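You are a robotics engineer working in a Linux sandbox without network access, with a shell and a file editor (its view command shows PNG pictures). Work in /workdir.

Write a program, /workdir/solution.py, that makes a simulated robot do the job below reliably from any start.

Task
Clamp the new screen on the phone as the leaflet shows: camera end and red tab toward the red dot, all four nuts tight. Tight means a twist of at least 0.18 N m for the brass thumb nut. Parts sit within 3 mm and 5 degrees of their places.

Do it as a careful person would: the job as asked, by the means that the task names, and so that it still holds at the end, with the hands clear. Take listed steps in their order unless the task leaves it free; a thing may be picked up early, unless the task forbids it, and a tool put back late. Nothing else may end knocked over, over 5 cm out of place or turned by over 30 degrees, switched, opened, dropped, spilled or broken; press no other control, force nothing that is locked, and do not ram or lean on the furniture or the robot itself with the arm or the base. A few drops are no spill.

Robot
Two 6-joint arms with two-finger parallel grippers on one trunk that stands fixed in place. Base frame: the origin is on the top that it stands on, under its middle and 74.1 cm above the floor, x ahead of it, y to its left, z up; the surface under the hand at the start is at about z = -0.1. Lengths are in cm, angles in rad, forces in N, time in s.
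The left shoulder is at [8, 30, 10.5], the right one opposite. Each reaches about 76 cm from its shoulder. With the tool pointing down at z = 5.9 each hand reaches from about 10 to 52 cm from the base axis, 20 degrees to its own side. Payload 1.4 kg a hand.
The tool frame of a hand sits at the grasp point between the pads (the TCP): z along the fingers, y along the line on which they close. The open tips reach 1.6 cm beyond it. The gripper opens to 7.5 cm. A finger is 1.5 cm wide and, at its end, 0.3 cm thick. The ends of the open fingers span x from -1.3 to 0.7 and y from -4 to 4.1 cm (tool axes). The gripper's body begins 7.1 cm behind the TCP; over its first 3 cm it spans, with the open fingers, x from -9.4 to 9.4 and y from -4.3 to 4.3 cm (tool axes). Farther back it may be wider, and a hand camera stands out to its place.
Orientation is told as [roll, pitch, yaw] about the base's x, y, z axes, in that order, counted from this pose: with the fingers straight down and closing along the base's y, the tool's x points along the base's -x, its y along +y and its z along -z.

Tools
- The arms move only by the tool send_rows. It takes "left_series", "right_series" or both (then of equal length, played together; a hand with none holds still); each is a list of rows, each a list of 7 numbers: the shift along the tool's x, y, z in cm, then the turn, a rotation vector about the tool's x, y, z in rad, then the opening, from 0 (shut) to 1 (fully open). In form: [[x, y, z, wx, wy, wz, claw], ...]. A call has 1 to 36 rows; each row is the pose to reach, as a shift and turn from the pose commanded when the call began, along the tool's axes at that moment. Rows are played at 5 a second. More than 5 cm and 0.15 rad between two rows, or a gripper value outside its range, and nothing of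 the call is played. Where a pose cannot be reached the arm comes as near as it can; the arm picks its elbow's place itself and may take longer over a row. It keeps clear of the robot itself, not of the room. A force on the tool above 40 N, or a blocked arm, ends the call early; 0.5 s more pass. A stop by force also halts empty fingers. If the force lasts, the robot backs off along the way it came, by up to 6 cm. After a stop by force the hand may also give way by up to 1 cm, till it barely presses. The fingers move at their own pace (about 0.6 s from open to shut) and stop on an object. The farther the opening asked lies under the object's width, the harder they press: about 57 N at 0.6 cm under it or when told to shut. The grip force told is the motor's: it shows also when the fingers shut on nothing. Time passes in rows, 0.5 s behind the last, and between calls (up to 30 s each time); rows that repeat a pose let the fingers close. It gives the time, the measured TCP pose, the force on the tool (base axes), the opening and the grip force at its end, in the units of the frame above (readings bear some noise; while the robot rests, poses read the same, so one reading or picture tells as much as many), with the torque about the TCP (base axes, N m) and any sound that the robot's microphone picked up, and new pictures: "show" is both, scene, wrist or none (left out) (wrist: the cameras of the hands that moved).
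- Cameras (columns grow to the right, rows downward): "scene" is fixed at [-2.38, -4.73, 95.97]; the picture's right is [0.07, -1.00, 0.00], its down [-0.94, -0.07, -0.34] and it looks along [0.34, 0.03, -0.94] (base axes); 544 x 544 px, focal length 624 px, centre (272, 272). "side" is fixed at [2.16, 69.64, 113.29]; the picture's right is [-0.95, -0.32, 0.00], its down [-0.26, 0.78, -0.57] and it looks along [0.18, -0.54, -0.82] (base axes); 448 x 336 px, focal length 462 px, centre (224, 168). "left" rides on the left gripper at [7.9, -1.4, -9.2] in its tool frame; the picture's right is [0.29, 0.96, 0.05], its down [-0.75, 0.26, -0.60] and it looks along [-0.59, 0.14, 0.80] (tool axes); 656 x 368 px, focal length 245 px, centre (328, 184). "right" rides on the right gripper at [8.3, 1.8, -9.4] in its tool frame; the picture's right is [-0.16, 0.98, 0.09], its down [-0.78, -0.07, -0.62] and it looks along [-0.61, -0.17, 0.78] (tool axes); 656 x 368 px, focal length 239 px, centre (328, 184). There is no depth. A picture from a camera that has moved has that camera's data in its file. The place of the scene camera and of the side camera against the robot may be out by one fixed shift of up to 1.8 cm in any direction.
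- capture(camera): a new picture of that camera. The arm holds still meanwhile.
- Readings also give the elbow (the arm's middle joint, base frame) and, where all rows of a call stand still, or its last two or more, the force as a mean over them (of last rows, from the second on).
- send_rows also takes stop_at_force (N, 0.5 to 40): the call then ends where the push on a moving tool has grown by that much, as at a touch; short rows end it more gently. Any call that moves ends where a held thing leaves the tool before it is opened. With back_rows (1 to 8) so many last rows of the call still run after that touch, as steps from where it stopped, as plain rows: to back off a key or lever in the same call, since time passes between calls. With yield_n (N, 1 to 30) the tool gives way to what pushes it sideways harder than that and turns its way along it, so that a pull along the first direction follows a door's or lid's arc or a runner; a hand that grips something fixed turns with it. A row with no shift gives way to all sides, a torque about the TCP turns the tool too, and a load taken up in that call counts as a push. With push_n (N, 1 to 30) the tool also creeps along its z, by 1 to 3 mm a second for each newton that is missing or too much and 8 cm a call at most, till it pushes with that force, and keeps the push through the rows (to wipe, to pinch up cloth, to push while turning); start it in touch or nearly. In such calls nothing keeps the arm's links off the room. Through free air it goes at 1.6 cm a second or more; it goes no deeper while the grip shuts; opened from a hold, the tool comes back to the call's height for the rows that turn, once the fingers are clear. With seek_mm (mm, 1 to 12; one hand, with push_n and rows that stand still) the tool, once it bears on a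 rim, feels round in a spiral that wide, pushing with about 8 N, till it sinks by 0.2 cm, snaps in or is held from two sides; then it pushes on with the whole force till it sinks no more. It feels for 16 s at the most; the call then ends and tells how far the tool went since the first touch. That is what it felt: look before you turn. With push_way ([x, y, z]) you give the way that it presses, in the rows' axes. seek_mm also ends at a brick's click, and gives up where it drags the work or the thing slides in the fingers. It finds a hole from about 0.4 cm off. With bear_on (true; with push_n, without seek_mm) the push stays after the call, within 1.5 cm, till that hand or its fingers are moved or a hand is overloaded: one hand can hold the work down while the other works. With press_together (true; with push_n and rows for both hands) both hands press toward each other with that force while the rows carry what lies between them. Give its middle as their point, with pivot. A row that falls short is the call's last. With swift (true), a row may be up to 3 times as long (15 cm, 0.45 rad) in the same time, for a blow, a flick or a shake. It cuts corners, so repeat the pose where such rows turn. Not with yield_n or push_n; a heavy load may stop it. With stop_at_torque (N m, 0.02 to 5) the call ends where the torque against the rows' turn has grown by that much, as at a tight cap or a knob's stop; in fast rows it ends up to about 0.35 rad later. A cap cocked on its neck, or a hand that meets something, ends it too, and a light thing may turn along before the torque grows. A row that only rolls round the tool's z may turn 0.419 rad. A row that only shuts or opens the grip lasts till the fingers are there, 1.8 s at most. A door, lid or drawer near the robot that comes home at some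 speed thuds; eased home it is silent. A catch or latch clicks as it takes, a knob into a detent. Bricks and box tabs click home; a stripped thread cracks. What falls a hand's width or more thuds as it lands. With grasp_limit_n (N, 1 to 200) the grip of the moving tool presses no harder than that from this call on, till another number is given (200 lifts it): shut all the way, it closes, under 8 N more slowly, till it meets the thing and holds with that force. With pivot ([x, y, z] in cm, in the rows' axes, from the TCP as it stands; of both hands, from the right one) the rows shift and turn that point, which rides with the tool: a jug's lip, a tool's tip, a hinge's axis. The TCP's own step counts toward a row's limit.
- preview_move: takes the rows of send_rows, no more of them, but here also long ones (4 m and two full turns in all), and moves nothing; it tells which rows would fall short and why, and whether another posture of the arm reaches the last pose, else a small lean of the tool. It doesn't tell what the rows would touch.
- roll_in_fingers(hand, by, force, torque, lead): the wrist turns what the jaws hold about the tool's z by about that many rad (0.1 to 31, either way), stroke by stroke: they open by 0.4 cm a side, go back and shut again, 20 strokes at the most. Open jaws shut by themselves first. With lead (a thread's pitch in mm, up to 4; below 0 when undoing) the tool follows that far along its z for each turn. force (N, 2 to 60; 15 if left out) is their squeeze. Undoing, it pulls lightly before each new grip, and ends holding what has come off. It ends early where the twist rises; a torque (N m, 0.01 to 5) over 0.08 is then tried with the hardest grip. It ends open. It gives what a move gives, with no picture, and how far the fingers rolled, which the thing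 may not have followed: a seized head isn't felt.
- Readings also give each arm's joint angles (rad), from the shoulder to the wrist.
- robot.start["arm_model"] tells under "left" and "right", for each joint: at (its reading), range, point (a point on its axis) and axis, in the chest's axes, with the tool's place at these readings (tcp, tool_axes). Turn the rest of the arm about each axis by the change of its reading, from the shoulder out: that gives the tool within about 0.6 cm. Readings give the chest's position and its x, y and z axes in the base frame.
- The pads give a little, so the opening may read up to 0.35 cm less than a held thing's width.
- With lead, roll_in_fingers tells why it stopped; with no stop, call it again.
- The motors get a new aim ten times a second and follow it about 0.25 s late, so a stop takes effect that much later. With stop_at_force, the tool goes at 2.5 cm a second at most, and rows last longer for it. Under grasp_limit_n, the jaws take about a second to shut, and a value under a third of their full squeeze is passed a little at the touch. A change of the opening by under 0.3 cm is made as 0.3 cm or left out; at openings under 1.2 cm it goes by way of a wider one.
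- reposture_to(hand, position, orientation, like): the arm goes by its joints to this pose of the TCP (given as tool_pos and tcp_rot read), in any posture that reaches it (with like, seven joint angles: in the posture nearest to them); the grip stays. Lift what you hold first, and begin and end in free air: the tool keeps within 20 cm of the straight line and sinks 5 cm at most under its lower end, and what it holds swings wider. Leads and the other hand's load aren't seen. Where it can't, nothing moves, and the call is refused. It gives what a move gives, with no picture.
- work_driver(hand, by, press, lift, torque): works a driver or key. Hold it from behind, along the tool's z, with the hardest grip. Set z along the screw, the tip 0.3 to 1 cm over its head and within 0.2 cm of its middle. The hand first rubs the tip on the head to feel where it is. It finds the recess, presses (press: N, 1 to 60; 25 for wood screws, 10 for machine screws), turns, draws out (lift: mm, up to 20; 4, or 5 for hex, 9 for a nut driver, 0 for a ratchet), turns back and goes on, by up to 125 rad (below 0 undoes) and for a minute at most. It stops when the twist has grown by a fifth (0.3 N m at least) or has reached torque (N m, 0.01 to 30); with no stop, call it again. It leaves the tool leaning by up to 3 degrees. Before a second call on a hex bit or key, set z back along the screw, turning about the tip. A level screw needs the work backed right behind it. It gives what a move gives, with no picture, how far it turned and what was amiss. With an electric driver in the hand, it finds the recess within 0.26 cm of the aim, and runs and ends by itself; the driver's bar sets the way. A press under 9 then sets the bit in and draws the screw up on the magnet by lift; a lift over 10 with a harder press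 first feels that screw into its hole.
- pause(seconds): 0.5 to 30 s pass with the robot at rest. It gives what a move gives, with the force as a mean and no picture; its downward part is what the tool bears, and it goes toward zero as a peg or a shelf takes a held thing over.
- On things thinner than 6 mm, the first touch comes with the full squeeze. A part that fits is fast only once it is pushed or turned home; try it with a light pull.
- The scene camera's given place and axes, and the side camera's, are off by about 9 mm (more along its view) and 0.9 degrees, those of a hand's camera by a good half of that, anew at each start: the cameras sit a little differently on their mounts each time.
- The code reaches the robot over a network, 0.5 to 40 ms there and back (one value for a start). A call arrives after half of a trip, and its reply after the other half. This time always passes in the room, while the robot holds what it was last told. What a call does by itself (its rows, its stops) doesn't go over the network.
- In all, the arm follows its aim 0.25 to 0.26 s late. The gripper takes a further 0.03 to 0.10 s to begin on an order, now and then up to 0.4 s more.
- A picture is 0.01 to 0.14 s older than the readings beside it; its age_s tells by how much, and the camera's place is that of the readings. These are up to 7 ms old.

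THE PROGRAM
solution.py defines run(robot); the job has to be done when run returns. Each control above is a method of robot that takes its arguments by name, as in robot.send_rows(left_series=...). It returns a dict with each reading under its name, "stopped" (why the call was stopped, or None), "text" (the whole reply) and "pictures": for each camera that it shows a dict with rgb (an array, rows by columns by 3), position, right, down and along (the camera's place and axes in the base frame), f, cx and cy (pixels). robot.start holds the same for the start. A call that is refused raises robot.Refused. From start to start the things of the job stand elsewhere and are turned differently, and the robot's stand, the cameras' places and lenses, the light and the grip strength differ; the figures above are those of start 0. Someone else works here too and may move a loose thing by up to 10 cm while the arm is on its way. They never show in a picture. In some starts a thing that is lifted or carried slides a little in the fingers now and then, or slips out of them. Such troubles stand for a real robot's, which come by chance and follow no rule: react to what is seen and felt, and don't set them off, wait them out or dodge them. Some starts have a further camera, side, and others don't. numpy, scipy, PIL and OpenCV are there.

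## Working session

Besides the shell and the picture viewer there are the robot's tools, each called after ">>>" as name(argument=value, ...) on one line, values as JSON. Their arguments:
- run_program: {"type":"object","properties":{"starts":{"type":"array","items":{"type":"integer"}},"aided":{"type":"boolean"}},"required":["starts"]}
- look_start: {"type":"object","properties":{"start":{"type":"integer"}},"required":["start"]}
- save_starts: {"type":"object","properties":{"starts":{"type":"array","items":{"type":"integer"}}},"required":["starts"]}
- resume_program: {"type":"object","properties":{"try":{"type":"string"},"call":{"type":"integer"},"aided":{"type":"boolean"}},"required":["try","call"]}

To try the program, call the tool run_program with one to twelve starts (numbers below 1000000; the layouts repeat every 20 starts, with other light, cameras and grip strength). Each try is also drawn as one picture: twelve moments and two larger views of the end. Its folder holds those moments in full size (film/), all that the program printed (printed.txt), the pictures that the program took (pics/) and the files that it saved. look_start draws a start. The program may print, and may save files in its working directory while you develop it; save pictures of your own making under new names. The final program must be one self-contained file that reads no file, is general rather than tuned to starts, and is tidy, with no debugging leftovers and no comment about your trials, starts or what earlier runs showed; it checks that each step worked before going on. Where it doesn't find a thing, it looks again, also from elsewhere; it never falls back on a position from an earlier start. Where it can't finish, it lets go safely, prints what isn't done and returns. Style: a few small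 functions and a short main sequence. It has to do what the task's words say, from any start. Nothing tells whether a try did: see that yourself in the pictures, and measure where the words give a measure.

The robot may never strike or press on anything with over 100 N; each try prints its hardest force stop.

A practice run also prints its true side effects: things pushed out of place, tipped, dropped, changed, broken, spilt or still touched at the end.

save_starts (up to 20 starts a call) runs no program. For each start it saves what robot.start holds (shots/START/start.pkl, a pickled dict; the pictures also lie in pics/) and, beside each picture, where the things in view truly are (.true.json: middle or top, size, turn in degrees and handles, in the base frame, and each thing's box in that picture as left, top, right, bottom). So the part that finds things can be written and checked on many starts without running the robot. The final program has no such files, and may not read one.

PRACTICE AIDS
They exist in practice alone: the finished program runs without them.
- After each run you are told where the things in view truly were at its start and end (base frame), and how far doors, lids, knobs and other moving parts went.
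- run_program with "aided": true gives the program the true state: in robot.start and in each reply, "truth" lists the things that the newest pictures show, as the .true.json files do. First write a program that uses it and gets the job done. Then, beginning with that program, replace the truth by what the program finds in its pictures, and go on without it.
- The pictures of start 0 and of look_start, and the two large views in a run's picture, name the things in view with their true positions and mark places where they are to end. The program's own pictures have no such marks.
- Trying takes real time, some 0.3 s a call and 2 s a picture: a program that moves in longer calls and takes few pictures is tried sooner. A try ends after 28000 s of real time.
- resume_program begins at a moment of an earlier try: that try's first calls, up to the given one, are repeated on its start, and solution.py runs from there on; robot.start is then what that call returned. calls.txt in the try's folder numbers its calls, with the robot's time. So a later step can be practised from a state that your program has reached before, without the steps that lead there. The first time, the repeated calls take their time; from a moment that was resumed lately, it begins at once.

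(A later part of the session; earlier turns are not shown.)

View /workdir/v/a.png

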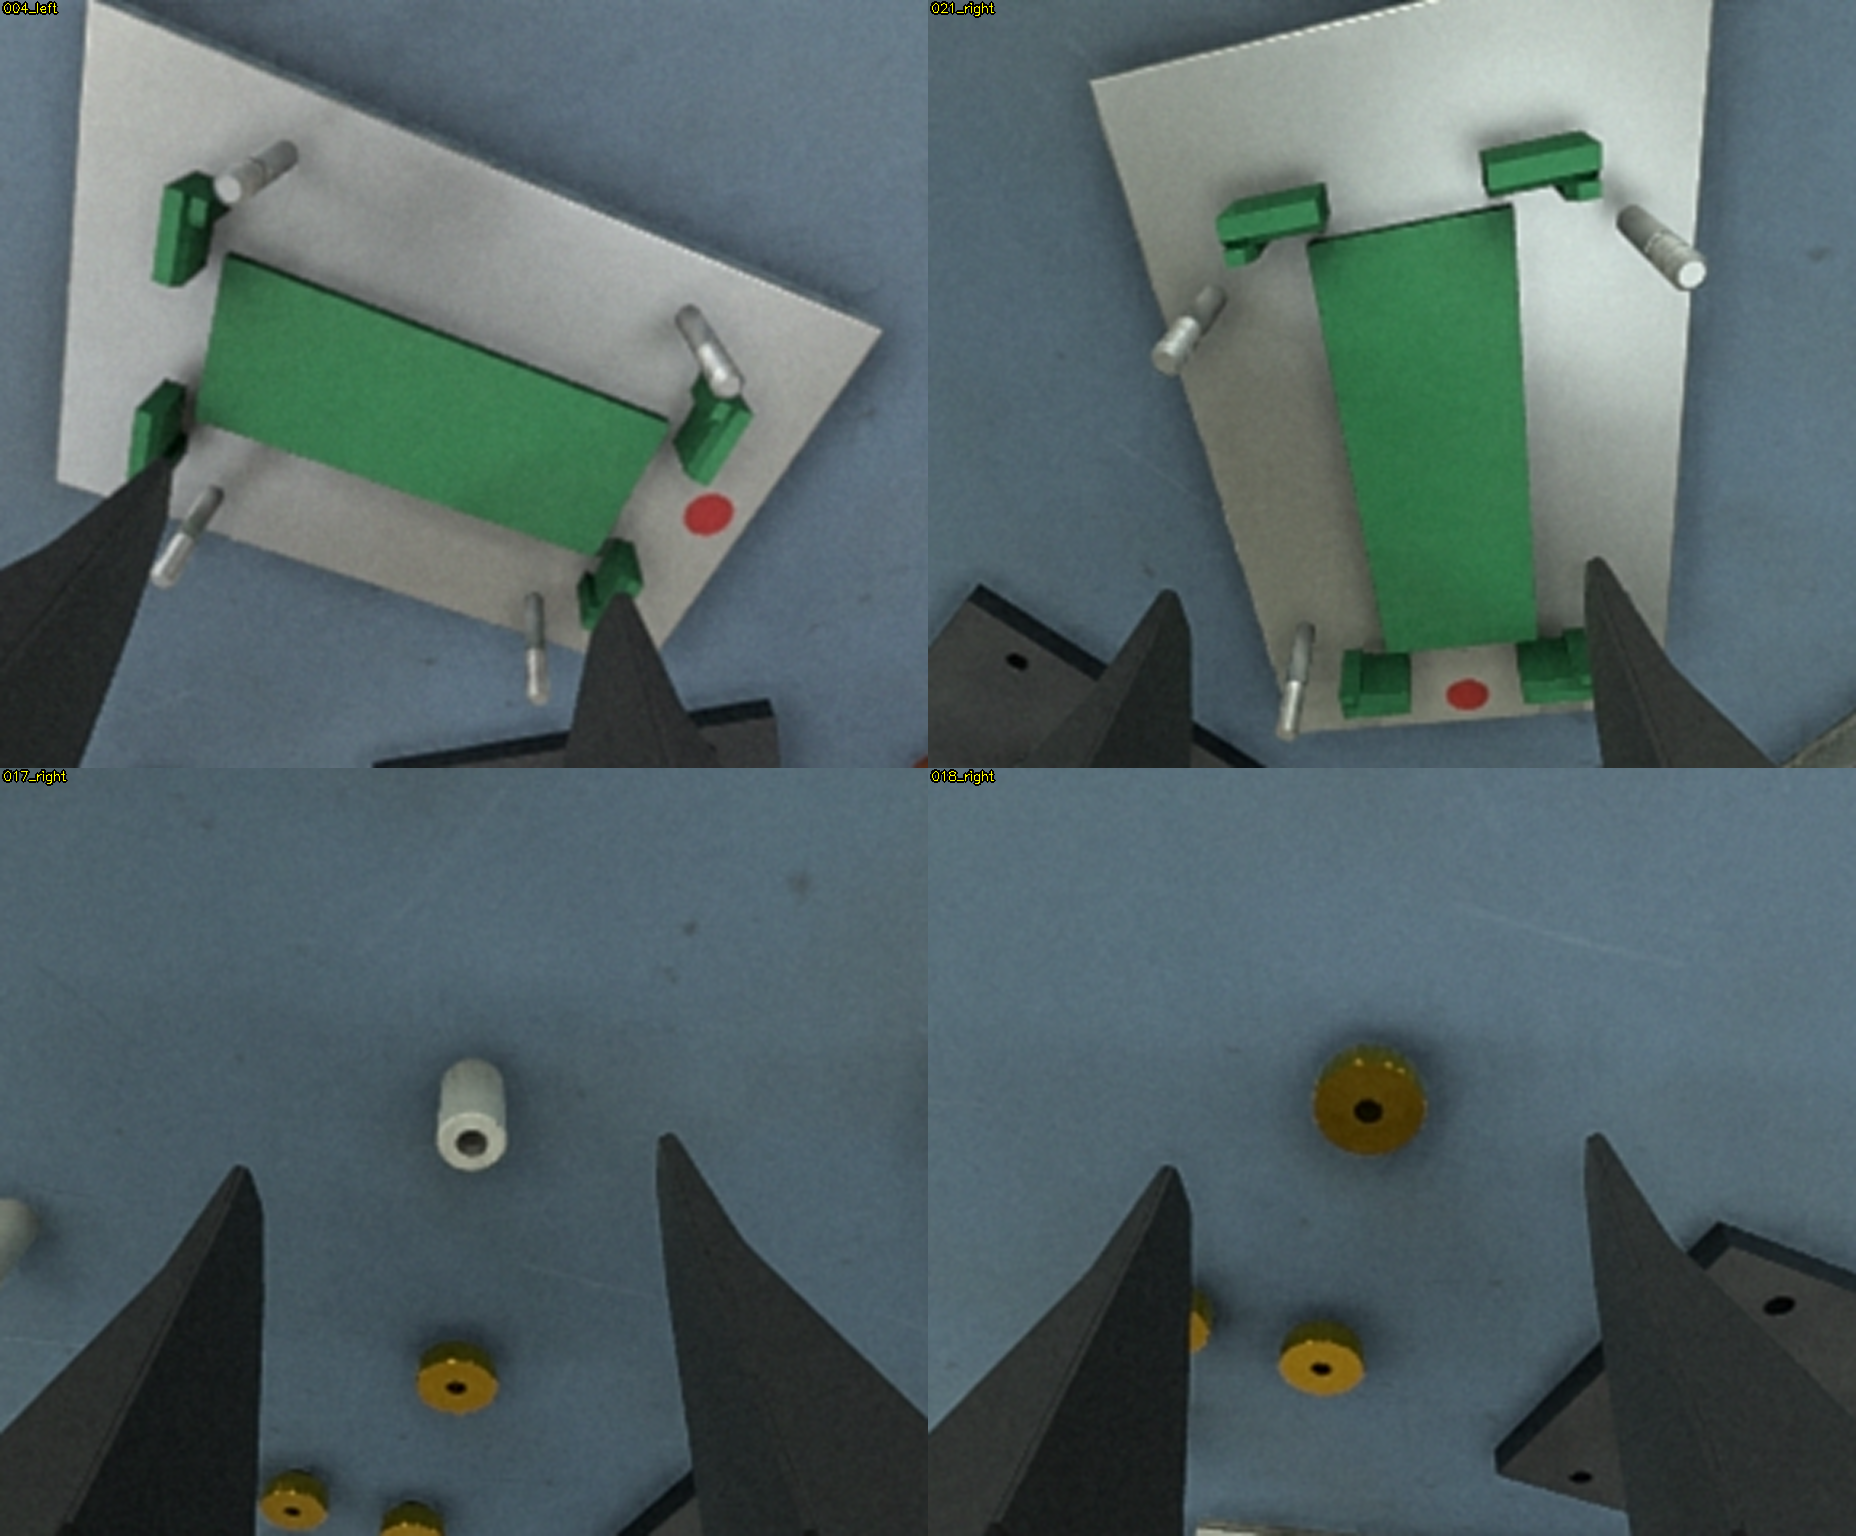

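View /workdir/runs/003_start0/film.png

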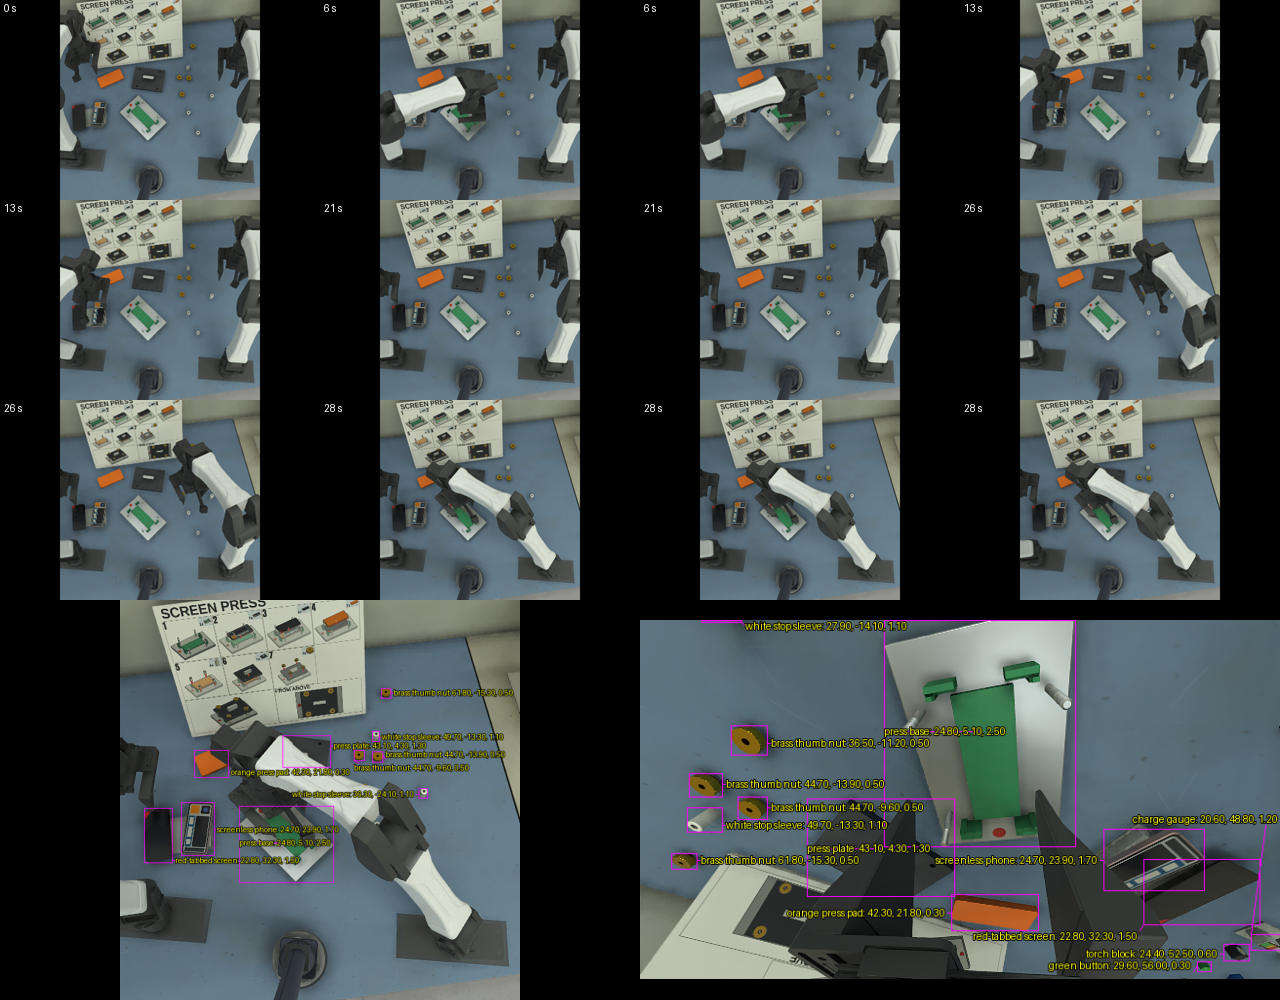

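```bash
cd /workdir; mkdir -p dev; cat > dev/kin.py <<'EOF'
import numpy as np, cv2
from scipy.spatial.transform import Rotation as Rot
DOWN=np.diag([-1.,1,-1])
def rot(w): return cv2.Rodrigues(np.asarray(w,float))[0]
def rotvec(R): return Rot.from_matrix(R).as_rotvec()
def frame(p=(0,0,0),R=np.eye(3)):
    T=np.eye(4);T[:3,:3]=R;T[:3,3]=p;return T
inv=np.linalg.inv
def read(r,h): return frame(r[h+'_tool_pos'],Rot.from_euler('xyz',r[h+'_tcp_rot']).as_matrix()@DOWN)
def campose(p): return frame(p['position'],Rot.from_matrix(np.array([p['right'],p['down'],p['along']]).T).as_matrix())
def down(p,yaw,pitch=0,roll=0): return frame(p,Rot.from_euler('xyz',[roll,pitch,yaw],degrees=True).as_matrix()@DOWN)
class Chain:
    def __init__(s,start,h):
        m=start['arm_model'][h];k=[0,1,3,4,5,6];c=np.array([0,0,10.5])
        s.at=np.array(m['at'])[k];s.rng=np.array(m['range'])[k];s.pt=np.array(m['point'])[k]+c
        s.ax=np.array(m['axis'])[k];s.ax/=np.linalg.norm(s.ax,axis=1)[:,None]
        s.home=frame(np.array(m['tcp'])+c,Rot.from_matrix(np.array(m['tool_axes']).T).as_matrix())
    def fk(s,q,jac=False):
        T=np.eye(4);A=[];P=[]
        for a,p,d in zip(s.ax,s.pt,q-s.at):
            A.append(T[:3,:3]@a);P.append(T[:3,:3]@p+T[:3,3])
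            R=rot(a*d);T=T@frame(p-R@p,R)
        T=T@s.home
        if not jac: return T
        A=np.array(A);P=np.array(P);s.P=P;s.A=A
        return T,np.vstack([np.cross(A,T[:3,3]-P).T,A.T])
    def ik(s,T,q=None):
        q=s.at.copy() if q is None else np.array(q,float)
        for i in range(60):
            F,J=s.fk(q,True);e=np.r_[T[:3,3]-F[:3,3],rotvec(T[:3,:3]@F[:3,:3].T)]
            if np.abs(e).max()<1e-6: return q
            d=np.linalg.solve(J,e);q=q+d*min(1,.4/np.abs(d).max())
        return None
def joints(r,h): return np.array(r[h+'_joint angles'])[[0,1,3,4,5,6]]
EOF
cat > dev/t1.py <<'EOF'
from kin import *
import pickle
np.set_printoptions(precision=3,suppress=True,linewidth=170)
st=pickle.load(open('../shots/0/start.pkl','rb'))
log=pickle.load(open('../runs/003_start0/log.pkl','rb'))
for h,(p,R),r in log:
    c=Chain(st,h);q=joints(r,h);T=read(r,h);q2=c.ik(T,q);qc=c.ik(frame(p,R),q)
    F,J=c.fk(q2,True);J[:3]/=100
    tau=J.T@np.r_[r[h+'_ft_force'],r[h+'_torque']]
    print(h[0],(q2-q)*1000//.1/10,(qc-q2)*1000//1,tau.round(2), (inv(T)@campose(r['pictures'][h]))[:3,3] if h in r['pictures'] else '')
for s in range(0,40,3):
    st=pickle.load(open(f'../shots/{s}/start.pkl','rb'))
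    for h in('left','right'):
        X=inv(read(st,h))@campose(st['pictures'][h]);print(s,h[0],X[:3,3].round(1),X[:3,2].round(2),X[:3,0].round(2),st['pictures'][h]['f'],st[h+'_tool_pos'],end=' | ')
    print()
EOF
cd dev; python3 t1.py
```

```text
l [-0.5 -0.7  0.  -1.1 -0.3  0.5] [ 18. -24.  20. -18.  21.  41.] [-0.14 -0.42 -1.26 -0.76  0.04 -0.06] [ 7.905 -1.355 -9.14 ]
l [-0.5 -1.4  1.6 -2.  -2.  -0.4] [  4.  16. -22.  27.  13. -26.] [-0.06  0.48  1.53  1.1   0.09 -0.03] [ 7.91  -1.341 -9.149]
l [ 0.1 -0.9  1.  -0.7  0.2  2.2] [  0.  10.  22. -40.  11. -17.] [-0.19 -0.38 -0.03  0.33 -0.    0.02] [ 7.879 -1.332 -9.127]
l [ 0.6  0.7  1.  -0.9 -0.8 -1.4] [ 11. -10.  18. -16.  12. -44.] [-0.09 -0.43 -0.96 -0.55  0.04  0.01] [ 7.887 -1.359 -9.162]
l [ 0.4 -0.1 -0.6  0.7 -1.  -0.8] [  8. -31.  24. -26.  12. -48.] [-0.36 -0.52 -1.58 -1.02  0.29 -0.18] [ 7.928 -1.352 -9.129]
l [-0.6 -0.6 -1.2  0.7 -0.7  1.3] [  6. -31.  23. -21.  12. -22.] [-0.   -0.37 -1.54 -1.1   0.08 -0.15] [ 7.908 -1.32  -9.13 ]
l [-0.5 -1.3 -0.4  0.6 -0.5  0.4] [  6. -30.  22. -21.  12. -16.] [-0.07 -0.13 -1.37 -1.15  0.13 -0.15] [ 7.892 -1.346 -9.11 ]
l [-1.1  0.3  0.2  0.1  1.2  0. ] [ -5. -14.  13.  11.   2.  35.] [ 0.2  -0.33 -1.13 -0.75 -0.21  0.04] [ 7.914 -1.357 -9.131]
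l [-0.8  0.3  0.8 -1.4 -0.6  1.2] [-24. -14.   4. -31.   0. -47.] [ 0.16 -0.1  -0.76 -0.52 -0.27  0.16] [ 7.906 -1.331 -9.135]
l [ 0.  -1.7  4.3 -3.8 -0.1 -1.7] [  8.  23. -21.  27.   1. -48.] [-0.47  0.51  1.56  1.16  0.1   0.2 ] [ 7.893 -1.321 -9.125]
l [ 0.6 -1.   1.5 -1.4 -1.1 -2.4] [ 5. 18. -9. 23.  7. 47.] [ 0.07  1.04  1.93  1.59  0.04 -0.07] [ 7.887 -1.372 -9.123]
l [-1.9  0.9  0.9  0.4 -0.8 -0.8] [-14.  -6.   3.  17.  -7. -39.] [ 0.09 -0.31 -1.19 -0.76 -0.11  0.06] 
r [ 0.8 -0.3 -0.8  0.2 -0.6 -1.4] [  4. -27.   9. -13.  18.  16.] [-0.12 -0.29 -1.44 -1.02  0.07 -0.07] [ 8.271  1.829 -9.51 ]
r [ 0.7 -0.4  0.6  0.2 -0.5 -0.4] [  0.   5.  22. -30.  12.   8.] [ 0.01 -0.47 -0.7  -0.2   0.01 -0.06] [ 8.275  1.835 -9.524]
r [ 0.9 -0.1  2.  -1.1  0.5  0.7] [ -9.  16. -26.  46.  10. -23.] [ 0.11  0.81  1.63  1.04 -0.13  0.1 ] [ 8.263  1.803 -9.541]
r [-0.1  1.2 -0.8 -0.5 -0.5 -0.3] [ -5. -23.  22.  19.  11. -14.] [ 0.12 -0.76 -1.59 -0.93 -0.16  0.05] [ 8.295  1.808 -9.528]
r [-0.4  1.   1.   0.8 -0.8 -0.6] [ 1. 13. -6. 17. 11. 12.] [-0.12  1.33  2.17  1.46  0.12 -0.13] [ 8.287  1.847 -9.505]
0 l [ 7.9 -1.4 -9.1] [-0.59  0.14  0.8 ] [0.29 0.96 0.05] 245.3 [39.79, 29.22, 11.26] | 0 r [ 8.3  1.8 -9.5] [-0.61 -0.17  0.78] [-0.16  0.98  0.09] 239.0 [39.85, -29.25, 12.05] | 
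3 l [ 8.  -1.8 -9.2] [-0.63  0.15  0.76] [ 0.15  0.99 -0.07] 244.1 [39.76, 29.38, 11.25] | 3 r [ 8.1  2.  -9. ] [-0.62 -0.15  0.77] [-0.2   0.98  0.03] 283.4 [39.85, -29.33, 12.11] | 
6 l [ 8.7 -1.1 -9.4] [-0.62  0.13  0.77] [0.23 0.97 0.02] 291.1 [39.83, 29.29, 11.3] | 6 r [ 8.1  1.4 -9.1] [-0.64 -0.16  0.75] [-0.19  0.98  0.04] 260.1 [39.84, -29.39, 12.08] | 
9 l [ 7.8 -1.8 -9.4] [-0.59  0.06  0.8 ] [0.22 0.97 0.08] 263.7 [39.72, 29.29, 11.24] | 9 r [ 7.9  2.2 -9.2] [-0.61 -0.08  0.79] [-0.2   0.98 -0.06] 276.2 [39.78, -29.3, 12.08] | 
12 l [ 7.8 -1.  -9. ] [-0.63  0.16  0.76] [ 0.2   0.98 -0.04] 265.5 [39.68, 29.28, 11.34] | 12 r [ 7.5  1.4 -9.1] [-0.7  -0.1   0.71] [-0.2   0.98 -0.06] 244.5 [39.82, -29.29, 12.13] | 
15 l [ 8.3 -1.6 -9.3] [-0.65  0.14  0.74] [0.24 0.97 0.04] 255.9 [39.8, 29.29, 11.53] | 15 r [ 8.3  1.2 -9.5] [-0.66 -0.14  0.74] [-0.2   0.98  0.01] 240.2 [39.77, -29.6, 12.21] | 
18 l [ 7.7 -1.6 -9.3] [-0.7   0.1   0.71] [ 0.12  0.99 -0.03] 244.5 [39.69, 29.35, 11.24] | 18 r [ 8.6  1.2 -9.4] [-0.62 -0.12  0.78] [-0.27  0.96 -0.07] 264.0 [39.88, -29.28, 12.1] | 
21 l [ 8.3 -1.3 -9.4] [-0.62  0.15  0.77] [ 0.15  0.99 -0.08] 284.8 [39.81, 29.26, 11.3] | 21 r [ 7.6  1.8 -9. ] [-0.62 -0.08  0.78] [-0.24  0.97 -0.09] 238.9 [39.81, -29.36, 12.07] | 
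24 l [ 8.5 -1.  -9.2] [-0.62  0.11  0.78] [ 0.15  0.99 -0.01] 291.4 [39.7, 29.29, 10.55] | 24 r [ 8.   1.5 -9.5] [-0.62 -0.17  0.76] [-0.21  0.98  0.05] 258.1 [39.79, -29.34, 12.26] | 
27 l [ 7.7 -0.8 -8.9] [-0.67  0.2   0.71] [ 0.18  0.98 -0.1 ] 256.4 [39.79, 29.32, 11.28] | 27 r [ 7.5  1.6 -9.2] [-0.63 -0.07  0.77] [-0.15  0.99 -0.04] 269.8 [39.82, -29.42, 12.1] | 
30 l [ 7.4 -1.3 -9. ] [-0.58  0.19  0.79] [ 0.24  0.97 -0.05] 292.3 [39.78, 29.29, 11.61] | 30 r [ 8.2  1.3 -9.2] [-0.59 -0.18  0.79] [-0.22  0.97  0.06] 277.7 [39.89, -29.37, 12.06] | 
33 l [ 7.7 -1.9 -9.1] [-0.66  0.2   0.73] [ 0.28  0.96 -0.01] 237.6 [39.8, 29.29, 11.3] | 33 r [ 7.9  1.4 -9.1] [-0.68 -0.19  0.71] [-0.16  0.98  0.11] 258.7 [39.8, -29.26, 12.1] | 
36 l [ 7.7 -2.1 -9.2] [-0.67  0.17  0.72] [ 0.21  0.98 -0.04] 286.9 [39.79, 29.31, 11.18] | 36 r [ 8.2  1.2 -9.2] [-0.69 -0.11  0.71] [-0.19  0.98 -0.03] 268.4 [39.77, -29.28, 12.07] | 
39 l [ 8.2 -1.8 -9. ] [-0.7   0.12  0.7 ] [0.21 0.98 0.04] 247.6 [39.83, 29.36, 10.78] | 39 r [ 8.1  1.8 -9.6] [-0.66 -0.15  0.74] [-0.24  0.97 -0.02] 248.0 [39.78, -29.34, 12.1] | 
```

```bash
cd /workdir; cat > dev/e2.py <<'EOF'
import pickle,os
np.set_printoptions(precision=3,suppress=True,linewidth=170)
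class A:
    def __init__(s,robot,h,log):
        s.r=robot;s.h=h;s.c=Chain(robot.start,h);s.cmd=read(robot.start,h);s.q=s.c.ik(s.cmd);s.claw=1;s.log=log
    def play(s,Ts,tag='',show='none',**k):
        for i in range(0,len(Ts),36):
            part=Ts[i:i+36];I=inv(s.cmd)
            rows=[list((I@T)[:3,3])+list(rotvec((I@T)[:3,:3]))+[s.claw] for T in part]
            r=s.r.send_rows(**{s.h+'_series':rows},show=show if i+36>=len(Ts) else 'none',**k);s.cmd=part[-1]
            if r['stopped']: print('STOP',tag,r['text'])
        s.q=s.c.ik(s.cmd,s.q);s.log.append((tag,s.h,s.cmd,r));return r
    def go(s,T,hold=1,**k):
        d=T[:3,3]-s.cmd[:3,3];w=rotvec(T[:3,:3]@s.cmd[:3,:3].T)
        n=int(max(np.linalg.norm(d)/3,np.linalg.norm(w)/.14))+1
        return s.play([frame(s.cmd[:3,3]+d*i/n,rot(w*i/n)@s.cmd[:3,:3]) for i in range(1,n+1)]+[T]*hold,**k)
def run(robot):
    print(os.getcwd(),os.path.exists('/workdir/dev'))
    log=[];B=[t for t in robot.start['truth'] if t['name']=='press base'][0];bx,by,_=B['centre']
    rng=np.random.default_rng(1)
    for h,sg in(('left',1),('right',-1)):
        a=A(robot,h,log);home=a.cmd
        az=np.degrees(np.arctan2(by-30*sg,bx-6))
        a.play([a.cmd]*2,tag='hold0')
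        a.go(down([30,20*sg,12],az/2))
        a.go(down([bx,by,12],az),tag='x')
        q0=a.q.copy()
        sc=np.array([1,1,1,2,1,2])*.004
        for k in list(range(0,15))+list(range(15,-15,-1))+list(range(-15,5)):
            a.play([a.c.fk(q0+sc*k)],tag='stair')
        for i in range(4): a.play([a.cmd]*5,tag='creep')
        for i in range(8):
            a.go(a.c.fk(q0+rng.normal(size=6)*.05),tag='pre')
            a.go(a.c.fk(q0),tag='plain')
            amp=np.array([.02,.04,.04,.05,.03,.05])
            a.play([a.c.fk(q0+amp*(1-j/16)*(-1)**(j//2)) for j in range(17)],tag='dither')
        yaw=az
        for i,y in enumerate([0,30,60,90,100,70,40,10,-20,-50,-80,-100,-70,-40,-10,0,0,0]):
            p=np.array([bx,by,0])+[*rng.uniform(-4,4,2),rng.uniform(9,15)]
            a.claw=[1,1,1,.7,1,.4,1,.2,1,0][i%10]
            a.go(down(p,az+y,*rng.uniform(-4,4,2)),hold=3,tag='view',show='wrist')
        a.claw=1
        a.go(down([30,20*sg,12],az/2));a.go(home)
    pickle.dump((robot.start,log),open('log.pkl','wb'))
EOF
cat dev/kin.py dev/e2.py > solution.py
```

```text
(no output)
```

>>> run_program(starts=[5,6,14], aided=true)

```text
start 5: the program crashed; ended at 62 s after 75 calls; force stops 0; side effects: none; picture: runs/005_start5/film.png
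truly, at the start (base frame, cm): press base middle [24.9, 3.8, 2.2], turned 16.0 degrees; screenless phone middle [24.4, 22.9, 1.2], turned -178.0 degrees; red-tabbed screen middle [20.0, 30.7, 1.0], turned -163.0 degrees; orange press pad middle [35.2, 30.2, -0.1], turned -67.0 degrees; press plate middle [42.8, 6.2, 1.0], turned -78.0 degrees; white stop sleeve middle [25.7, -28.3, 0.7], turned -138.0 degrees; white stop sleeve middle [40.4, 17.7, 0.7], turned -92.0 degrees; white stop sleeve middle [39.6, -15.4, 0.7], turned -94.0 degrees; white stop sleeve middle [48.3, -18.2, 0.7], turned 38.0 degrees; brass thumb nut middle [40.5, -22.7, 0.0], turned -53.0 degrees; brass thumb nut middle [19.7, -11.9, 0.0], turned 107.0 degrees; brass thumb nut middle [12.2, -4.1, 0.0], turned 113.0 degrees; brass thumb nut middle [31.0, -4.6, 0.0], turned -174.0 degrees; screen press leaflet middle [59.0, 12.8, 11.7], turned -79.0 degrees; charge gauge middle [20.2, 46.8, 0.7], turned -78.0 degrees; lamp lens middle [38.1, 56.4, -0.1], turned -123.0 degrees
truly, at the end (base frame, cm): press base middle [24.9, 3.8, 2.2], turned 16.0 degrees; screenless phone middle [24.4, 22.9, 1.2], turned -178.0 degrees; red-tabbed screen middle [20.0, 30.7, 1.0], turned -163.0 degrees; orange press pad middle [35.2, 30.2, -0.1], turned -67.0 degrees; press plate middle [42.8, 6.2, 1.0], turned -78.0 degrees; white stop sleeve middle [25.7, -28.3, 0.7], turned -138.0 degrees; white stop sleeve middle [40.4, 17.7, 0.7], turned -92.0 degrees; white stop sleeve middle [39.6, -15.4, 0.7], turned -94.0 degrees; white stop sleeve middle [48.3, -18.2, 0.7], turned 38.0 degrees; brass thumb nut middle [40.5, -22.7, 0.0], turned -53.0 degrees; brass thumb nut middle [19.7, -11.9, 0.0], turned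 107.0 degrees; brass thumb nut middle [12.2, -4.1, 0.0], turned 113.0 degrees; brass thumb nut middle [31.0, -4.6, 0.0], turned -174.0 degrees; screen press leaflet middle [59.0, 12.8, 11.7], turned -79.0 degrees
/workdir/runs/005_start5 True
Traceback (most recent call last):
  File "solution.py", line 70, in run
    a.play([a.c.fk(q0+amp*(1-j/16)*(-1)**(j//2)) for j in range(17)],tag='dither')
    ~~~~~~^^^^^^^^^^^^^^^^^^^^^^^^^^^^^^^^^^^^^^^^^^^^^^^^^^^^^^^^^^^^^^^^^^^^^^^^
  File "solution.py", line 44, in play
    r=s.r.send_rows(**{s.h+'_series':rows},show=show if i+36>=len(Ts) else 'none',**k);s.cmd=part[-1]
Refused: row 3 steps farther than a row can; nothing moved

start 6: the program crashed; ended at 60 s after 75 calls; force stops 0; side effects: none; picture: runs/005_start6/film.png
truly, at the start (base frame, cm): press base middle [28.2, 2.4, 2.4], turned -107.0 degrees; screenless phone middle [51.3, 25.6, -0.3], turned -101.0 degrees; red-tabbed screen middle [33.4, 30.3, 1.0], turned 171.0 degrees; orange press pad middle [32.2, 21.3, 1.4], turned 179.0 degrees; press plate middle [44.2, 2.1, 1.1], turned -103.0 degrees; white stop sleeve middle [10.3, -13.0, 0.7], turned 29.0 degrees; white stop sleeve middle [55.3, -25.1, 0.7], turned -69.0 degrees; white stop sleeve middle [23.9, -18.7, 0.7], turned -136.0 degrees; white stop sleeve middle [26.0, -11.7, 0.7], turned -13.0 degrees; brass thumb nut middle [21.1, -16.1, 0.1], turned 178.0 degrees; brass thumb nut middle [11.9, 8.1, 0.1], turned 130.0 degrees; brass thumb nut middle [15.2, -0.6, 0.1], turned 72.0 degrees; brass thumb nut middle [27.5, -23.1, 0.1], turned -47.0 degrees; green button middle [47.2, 39.6, -0.2], turned -80.0 degrees; charge gauge middle [39.3, 44.7, 0.7], turned -103.0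 degrees; torch block middle [47.7, 45.0, 0.2], turned -157.0 degrees
truly, at the end (base frame, cm): press base middle [28.2, 2.4, 2.4], turned -107.0 degrees; screenless phone middle [51.3, 25.6, -0.3], turned -101.0 degrees; red-tabbed screen middle [33.4, 30.3, 1.0], turned 171.0 degrees; orange press pad middle [32.2, 21.3, 1.4], turned 179.0 degrees; press plate middle [44.2, 2.1, 1.1], turned -103.0 degrees; white stop sleeve middle [10.3, -13.0, 0.7], turned 29.0 degrees; white stop sleeve middle [55.3, -25.1, 0.7], turned -69.0 degrees; white stop sleeve middle [23.9, -18.7, 0.7], turned -136.0 degrees; white stop sleeve middle [26.0, -11.7, 0.7], turned -13.0 degrees; brass thumb nut middle [21.1, -16.1, 0.1], turned 178.0 degrees; brass thumb nut middle [11.9, 8.1, 0.1], turned 130.0 degrees; brass thumb nut middle [15.2, -0.6, 0.1], turned 72.0 degrees; brass thumb nut middle [27.5, -23.1, 0.1], turned -47.0 degrees; screen press leaflet middle [61.9, 0.5, 12.4], turned -104.0 degrees; corner guard middle [29.1, 40.0, 0.4], turned -108.0 degrees; green button middle [47.2, 39.6, -0.2], turned -80.0 degrees
/workdir/runs/005_start6 True
Traceback (most recent call last):
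  File "solution.py", line 70, in run
    a.play([a.c.fk(q0+amp*(1-j/16)*(-1)**(j//2)) for j in range(17)],tag='dither')
    ~~~~~~^^^^^^^^^^^^^^^^^^^^^^^^^^^^^^^^^^^^^^^^^^^^^^^^^^^^^^^^^^^^^^^^^^^^^^^^
  File "solution.py", line 44, in play
    r=s.r.send_rows(**{s.h+'_series':rows},show=show if i+36>=len(Ts) else 'none',**k);s.cmd=part[-1]
Refused: row 3 steps farther than a row can; nothing moved

start 14: the program crashed; ended at 62 s after 75 calls; force stops 0; side effects: none; picture: runs/005_start14/film.png
truly, at the start (base frame, cm): press base middle [22.4, -0.8, 2.1], turned 12.0 degrees; screenless phone middle [31.5, 23.1, 1.1], turned -166.0 degrees; red-tabbed screen middle [26.8, 33.9, 0.9], turned -179.0 degrees; orange press pad middle [47.1, 25.8, -0.2], turned -91.0 degrees; press plate middle [47.4, 3.6, 0.8], turned -177.0 degrees; white stop sleeve middle [46.4, -8.9, 0.5], turned -41.0 degrees; white stop sleeve middle [52.1, -10.8, 0.5], turned -121.0 degrees; white stop sleeve middle [22.5, -11.1, 0.5], turned 52.0 degrees; white stop sleeve middle [38.9, -20.5, 0.5], turned -67.0 degrees; brass thumb nut middle [23.8, -21.7, -0.1], turned -82.0 degrees; brass thumb nut middle [31.7, 8.9, -0.1], turned 70.0 degrees; brass thumb nut middle [29.0, -16.1, -0.1], turned 125.0 degrees; brass thumb nut middle [35.7, -13.2, -0.1], turned 42.0 degrees; green button middle [35.6, 45.7, -0.2], turned -92.0 degrees; torch block middle [34.7, 53.3, 0.1], turned 133.0 degrees; lamp lens middle [45.9, 55.7, -0.2], turned -123.0 degrees
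truly, at the end (base frame, cm): press base middle [22.4, -0.8, 2.1], turned 12.0 degrees; screenless phone middle [31.5, 23.1, 1.1], turned -166.0 degrees; red-tabbed screen middle [26.8, 33.9, 0.9], turned -179.0 degrees; orange press pad middle [47.1, 25.8, -0.2], turned -91.0 degrees; press plate middle [47.4, 3.6, 0.8], turned -177.0 degrees; white stop sleeve middle [46.4, -8.9, 0.5], turned -41.0 degrees; white stop sleeve middle [52.1, -10.8, 0.5], turned -121.0 degrees; white stop sleeve middle [22.5, -11.1, 0.5], turned 52.0 degrees; white stop sleeve middle [38.9, -20.5, 0.5], turned -67.0 degrees; brass thumb nut middle [23.8, -21.7, -0.1], turned -82.0 degrees; brass thumb nut middle [31.7, 8.9, -0.1], turned 70.0 degrees; brass thumb nut middle [29.0, -16.1, -0.1], turned 125.0 degrees; brass thumb nut middle [35.7, -13.2, -0.1], turned 42.0 degrees; screen press leaflet middle [65.4, 6.9, 11.6], turned -85.0 degrees
/workdir/runs/005_start14 True
Traceback (most recent call last):
  File "solution.py", line 70, in run
    a.play([a.c.fk(q0+amp*(1-j/16)*(-1)**(j//2)) for j in range(17)],tag='dither')
    ~~~~~~^^^^^^^^^^^^^^^^^^^^^^^^^^^^^^^^^^^^^^^^^^^^^^^^^^^^^^^^^^^^^^^^^^^^^^^^
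  File "solution.py", line 44, in play
    r=s.r.send_rows(**{s.h+'_series':rows},show=show if i+36>=len(Ts) else 'none',**k);s.cmd=part[-1]
Refused: row 3 steps farther than a row can; nothing moved
```

```bash
ls /workdir/runs
```

```text
002_start1
003_start0
005_start14
005_start5
005_start6
```

```bash
cd /workdir; sed -i 's/amp\*(1-j\/16)\*(-1)\*\*(j\/\/2)/amp*(1-j\/16)*np.sin(j*np.pi\/2)*(1.3 if i%2 else .9)/; s/amp=np.array(\[.02,.04,.04,.05,.03,.05\])/amp=np.array([.02,.04,-.04,.05,.03,.05])/' dev/e2.py; cat dev/kin.py dev/e2.py > solution.py
```

```text
(no output)
```

>>> run_program(starts=[5,6,14], aided=true)

```text
start 5: the program ran to its end; ended at 292 s after 232 calls; force stops 0; side effects: none; picture: runs/006_start5/film.png
truly, at the start (base frame, cm): press base middle [24.9, 3.8, 2.2], turned 16.0 degrees; screenless phone middle [24.4, 22.9, 1.2], turned -178.0 degrees; red-tabbed screen middle [20.0, 30.7, 1.0], turned -163.0 degrees; orange press pad middle [35.2, 30.2, -0.1], turned -67.0 degrees; press plate middle [42.8, 6.2, 1.0], turned -78.0 degrees; white stop sleeve middle [25.7, -28.3, 0.7], turned -138.0 degrees; white stop sleeve middle [40.4, 17.7, 0.7], turned -92.0 degrees; white stop sleeve middle [39.6, -15.4, 0.7], turned -94.0 degrees; white stop sleeve middle [48.3, -18.2, 0.7], turned 38.0 degrees; brass thumb nut middle [40.5, -22.7, 0.0], turned -53.0 degrees; brass thumb nut middle [19.7, -11.9, 0.0], turned 107.0 degrees; brass thumb nut middle [12.2, -4.1, 0.0], turned 113.0 degrees; brass thumb nut middle [31.0, -4.6, 0.0], turned -174.0 degrees; screen press leaflet middle [59.0, 12.8, 11.7], turned -79.0 degrees; charge gauge middle [20.2, 46.8, 0.7], turned -78.0 degrees; lamp lens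 middle [38.1, 56.4, -0.1], turned -123.0 degrees
truly, at the end (base frame, cm): press base middle [24.9, 3.8, 2.2], turned 16.0 degrees; screenless phone middle [24.4, 22.9, 1.2], turned -178.0 degrees; red-tabbed screen middle [20.0, 30.7, 1.0], turned -163.0 degrees; orange press pad middle [35.2, 30.2, -0.1], turned -67.0 degrees; press plate middle [42.8, 6.2, 1.0], turned -78.0 degrees; white stop sleeve middle [25.7, -28.3, 0.7], turned -138.0 degrees; white stop sleeve middle [40.4, 17.7, 0.7], turned -92.0 degrees; white stop sleeve middle [39.6, -15.4, 0.7], turned -94.0 degrees; white stop sleeve middle [48.3, -18.2, 0.7], turned 38.0 degrees; brass thumb nut middle [40.5, -22.7, 0.0], turned -53.0 degrees; brass thumb nut middle [19.7, -11.9, 0.0], turned 107.0 degrees; brass thumb nut middle [12.2, -4.1, 0.0], turned 113.0 degrees; brass thumb nut middle [31.0, -4.6, 0.0], turned -174.0 degrees; screen press leaflet middle [59.0, 12.8, 11.7], turned -79.0 degrees; charge gauge middle [20.2, 46.8, 0.7], turned -78.0 degrees; lamp lens middle [38.1, 56.4, -0.1], turned -123.0 degrees
/workdir/runs/006_start5 True

start 6: the program ran to its end; ended at 284 s after 232 calls; force stops 0; side effects: none; picture: runs/006_start6/film.png
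truly, at the start (base frame, cm): press base middle [28.2, 2.4, 2.4], turned -107.0 degrees; screenless phone middle [51.3, 25.6, -0.3], turned -101.0 degrees; red-tabbed screen middle [33.4, 30.3, 1.0], turned 171.0 degrees; orange press pad middle [32.2, 21.3, 1.4], turned 179.0 degrees; press plate middle [44.2, 2.1, 1.1], turned -103.0 degrees; white stop sleeve middle [10.3, -13.0, 0.7], turned 29.0 degrees; white stop sleeve middle [55.3, -25.1, 0.7], turned -69.0 degrees; white stop sleeve middle [23.9, -18.7, 0.7], turned -136.0 degrees; white stop sleeve middle [26.0, -11.7, 0.7], turned -13.0 degrees; brass thumb nut middle [21.1, -16.1, 0.1], turned 178.0 degrees; brass thumb nut middle [11.9, 8.1, 0.1], turned 130.0 degrees; brass thumb nut middle [15.2, -0.6, 0.1], turned 72.0 degrees; brass thumb nut middle [27.5, -23.1, 0.1], turned -47.0 degrees; green button middle [47.2, 39.6, -0.2], turned -80.0 degrees; charge gauge middle [39.3, 44.7, 0.7], turned -103.0 degrees; torch block middle [47.7, 45.0, 0.2], turned -157.0 degrees
truly, at the end (base frame, cm): press base middle [28.2, 2.4, 2.4], turned -107.0 degrees; screenless phone middle [51.3, 25.6, -0.3], turned -101.0 degrees; red-tabbed screen middle [33.4, 30.3, 1.0], turned 171.0 degrees; orange press pad middle [32.2, 21.3, 1.4], turned 179.0 degrees; press plate middle [44.2, 2.1, 1.1], turned -103.0 degrees; white stop sleeve middle [10.3, -13.0, 0.7], turned 29.0 degrees; white stop sleeve middle [55.3, -25.1, 0.7], turned -69.0 degrees; white stop sleeve middle [23.9, -18.7, 0.7], turned -136.0 degrees; white stop sleeve middle [26.0, -11.7, 0.7], turned -13.0 degrees; brass thumb nut middle [21.1, -16.1, 0.1], turned 178.0 degrees; brass thumb nut middle [11.9, 8.1, 0.1], turned 130.0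 degrees; brass thumb nut middle [15.2, -0.6, 0.1], turned 72.0 degrees; brass thumb nut middle [27.5, -23.1, 0.1], turned -47.0 degrees; charge gauge middle [39.3, 44.7, 0.7], turned -103.0 degrees; corner guard middle [29.1, 40.0, 0.4], turned -108.0 degrees; screen press leaflet middle [61.9, 0.5, 12.4], turned -104.0 degrees
/workdir/runs/006_start6 True

start 14: the program ran to its end; ended at 289 s after 232 calls; force stops 0; side effects: none; picture: runs/006_start14/film.png
truly, at the start (base frame, cm): press base middle [22.4, -0.8, 2.1], turned 12.0 degrees; screenless phone middle [31.5, 23.1, 1.1], turned -166.0 degrees; red-tabbed screen middle [26.8, 33.9, 0.9], turned -179.0 degrees; orange press pad middle [47.1, 25.8, -0.2], turned -91.0 degrees; press plate middle [47.4, 3.6, 0.8], turned -177.0 degrees; white stop sleeve middle [46.4, -8.9, 0.5], turned -41.0 degrees; white stop sleeve middle [52.1, -10.8, 0.5], turned -121.0 degrees; white stop sleeve middle [22.5, -11.1, 0.5], turned 52.0 degrees; white stop sleeve middle [38.9, -20.5, 0.5], turned -67.0 degrees; brass thumb nut middle [23.8, -21.7, -0.1], turned -82.0 degrees; brass thumb nut middle [31.7, 8.9, -0.1], turned 70.0 degrees; brass thumb nut middle [29.0, -16.1, -0.1], turned 125.0 degrees; brass thumb nut middle [35.7, -13.2, -0.1], turned 42.0 degrees; green button middle [35.6, 45.7, -0.2], turned -92.0 degrees; torch block middle [34.7, 53.3, 0.1], turned 133.0 degrees; lamp lens middle [45.9, 55.7, -0.2], turned -123.0 degrees
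truly, at the end (base frame, cm): press base middle [22.4, -0.8, 2.1], turned 12.0 degrees; screenless phone middle [31.5, 23.1, 1.1], turned -166.0 degrees; red-tabbed screen middle [26.8, 33.9, 0.9], turned -179.0 degrees; orange press pad middle [47.1, 25.8, -0.2], turned -91.0 degrees; press plate middle [47.4, 3.6, 0.8], turned -177.0 degrees; white stop sleeve middle [46.4, -8.9, 0.5], turned -41.0 degrees; white stop sleeve middle [52.1, -10.8, 0.5], turned -121.0 degrees; white stop sleeve middle [22.5, -11.1, 0.5], turned 52.0 degrees; white stop sleeve middle [38.9, -20.5, 0.5], turned -67.0 degrees; brass thumb nut middle [23.8, -21.7, -0.1], turned -82.0 degrees; brass thumb nut middle [31.7, 8.9, -0.1], turned 70.0 degrees; brass thumb nut middle [29.0, -16.1, -0.1], turned 125.0 degrees; brass thumb nut middle [35.7, -13.2, -0.1], turned 42.0 degrees; screen press leaflet middle [65.4, 6.9, 11.6], turned -85.0 degrees; green button middle [35.6, 45.7, -0.2], turned -92.0 degrees
/workdir/runs/006_start14 True
```

```bash
cd /workdir/dev; python3 -c "import matplotlib" ; cat > t2.py <<'EOF'
from kin import *
import pickle,sys
np.set_printoptions(precision=1,suppress=True,linewidth=170)
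M=np.full((900,1500,3),255,np.uint8)
for row,s in enumerate((5,6,14)):
  st,log=pickle.load(open(f'../runs/006_start{s}/log.pkl','rb'))
  for h in('left','right'):
    c=Chain(st,h)
    L=[(t,c.ik(T,joints(r,h)),c.ik(read(r,h),joints(r,h))) for t,hh,T,r in log if hh==h]
    S=[(a,b) for t,a,b in L if t in('stair','creep')];q0=S[0][0]
    for j in range(6):
        k=[1,1,1,2,1,2][j]
        P=np.array([[(a[j]-q0[j])*1800/k+125+250*j,150+300*row-(b[j]-q0[j])*1800/k] for a,b in S]).astype(np.int32)
        cv2.line(M,(250*j+5,270+300*row),(250*j+245,30+300*row),(200,200,200))
        cv2.polylines(M,[P],False,(255,0,0) if h=='left' else (0,0,255))
        for p in P: cv2.circle(M,tuple(map(int,p)),1,(0,0,0))
    for tag in('plain','dither'):
        E=np.array([a-b for t,a,b in L if t==tag])*1000
        print(s,h,tag,E.mean(0),E.std(0))
    print('creep',np.array([a-b for t,a,b in L if t=='creep'])[[0,-1]].ravel()*1000)
cv2.imwrite('../v/a.png',M)
EOF
python3 t2.py
```

```text
5 left plain [ 3.8  1.9 -0.2 -3.1 -3.8 -4.2] [ 4.4 16.4  5.3  8.4  8.3 10.5]
5 left dither [ 1.  -5.7 -1.4 -2.9  0.  -0.3] [0.9 2.6 2.6 1.  1.7 1.3]
creep [10.1 17.7 14.1 13.1 13.4 12.2 10.1 17.7 14.1 13.1 13.4 12.2]
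5 right plain [  13.    69.  -103.   103.3   12.2   21.7] [ 5.1 14.3  7.2 11.5  6.8 10.9]
5 right dither [  13.7   67.6 -112.9  105.8   18.3   22. ] [1.3 4.9 6.9 8.6 2.6 3.3]
creep [ 16.6  92.7 -92.6 114.8  28.4  39.7  16.6  92.7 -92.6 114.8  28.4  39.7]
6 left plain [ 3.4 -0.1 -1.1  0.5 -3.9 -4.2] [ 4.1 14.6  4.6  7.1 10.2 10.3]
6 left dither [ 0.3 -6.9 -4.1  0.9 -2.  -0.5] [1.4 5.3 3.8 2.  1.9 0.9]
creep [ 8.1 15.3 11.8  6.9 12.6 12.7  8.1 15.3 11.8  6.9 12.6 12.7]
6 right plain [  15.8   95.  -134.7  129.1   18.3   28.6] [ 3.9 13.6  9.4 11.8  6.7 11.4]
6 right dither [  16.7   91.  -142.5  130.8   23.    30.3] [1.  8.6 4.5 1.8 1.  1.4]
creep [  24.8  114.7 -121.9  145.    33.1   46.7   24.8  114.7 -121.9  145.    33.1   46.7]
14 left plain [ 1.8  1.5 -1.4 -2.9 -6.  -4.4] [ 4.8 14.   2.7  9.  10.1  9.9]
14 left dither [-0.1 -5.4 -1.9 -1.7 -3.1 -0.1] [0.5 4.2 3.2 1.7 2.4 1.2]
creep [ 9.2 20.5 12.2 12.3 16.3 15.6  9.2 20.5 12.2 12.3 16.3 15.6]
14 right plain [-0.3 -1.9  3.7 -0.4 -5.5 -2.1] [ 5.  12.  11.8 10.6  5.7  9.7]
14 right dither [-0.1 -4.3 -4.4 -0.4 -0.9 -0.2] [1.  3.1 3.  1.2 1.4 1.2]
creep [ 7.9 21.3 11.5 15.1 11.3 10.8  7.9 21.3 11.5 15.1 11.3 10.8]Traceback (most recent call last):
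  File "<string>", line 1, in <module>
    import matplotlib
ModuleNotFoundError: No module named 'matplotlib'
```

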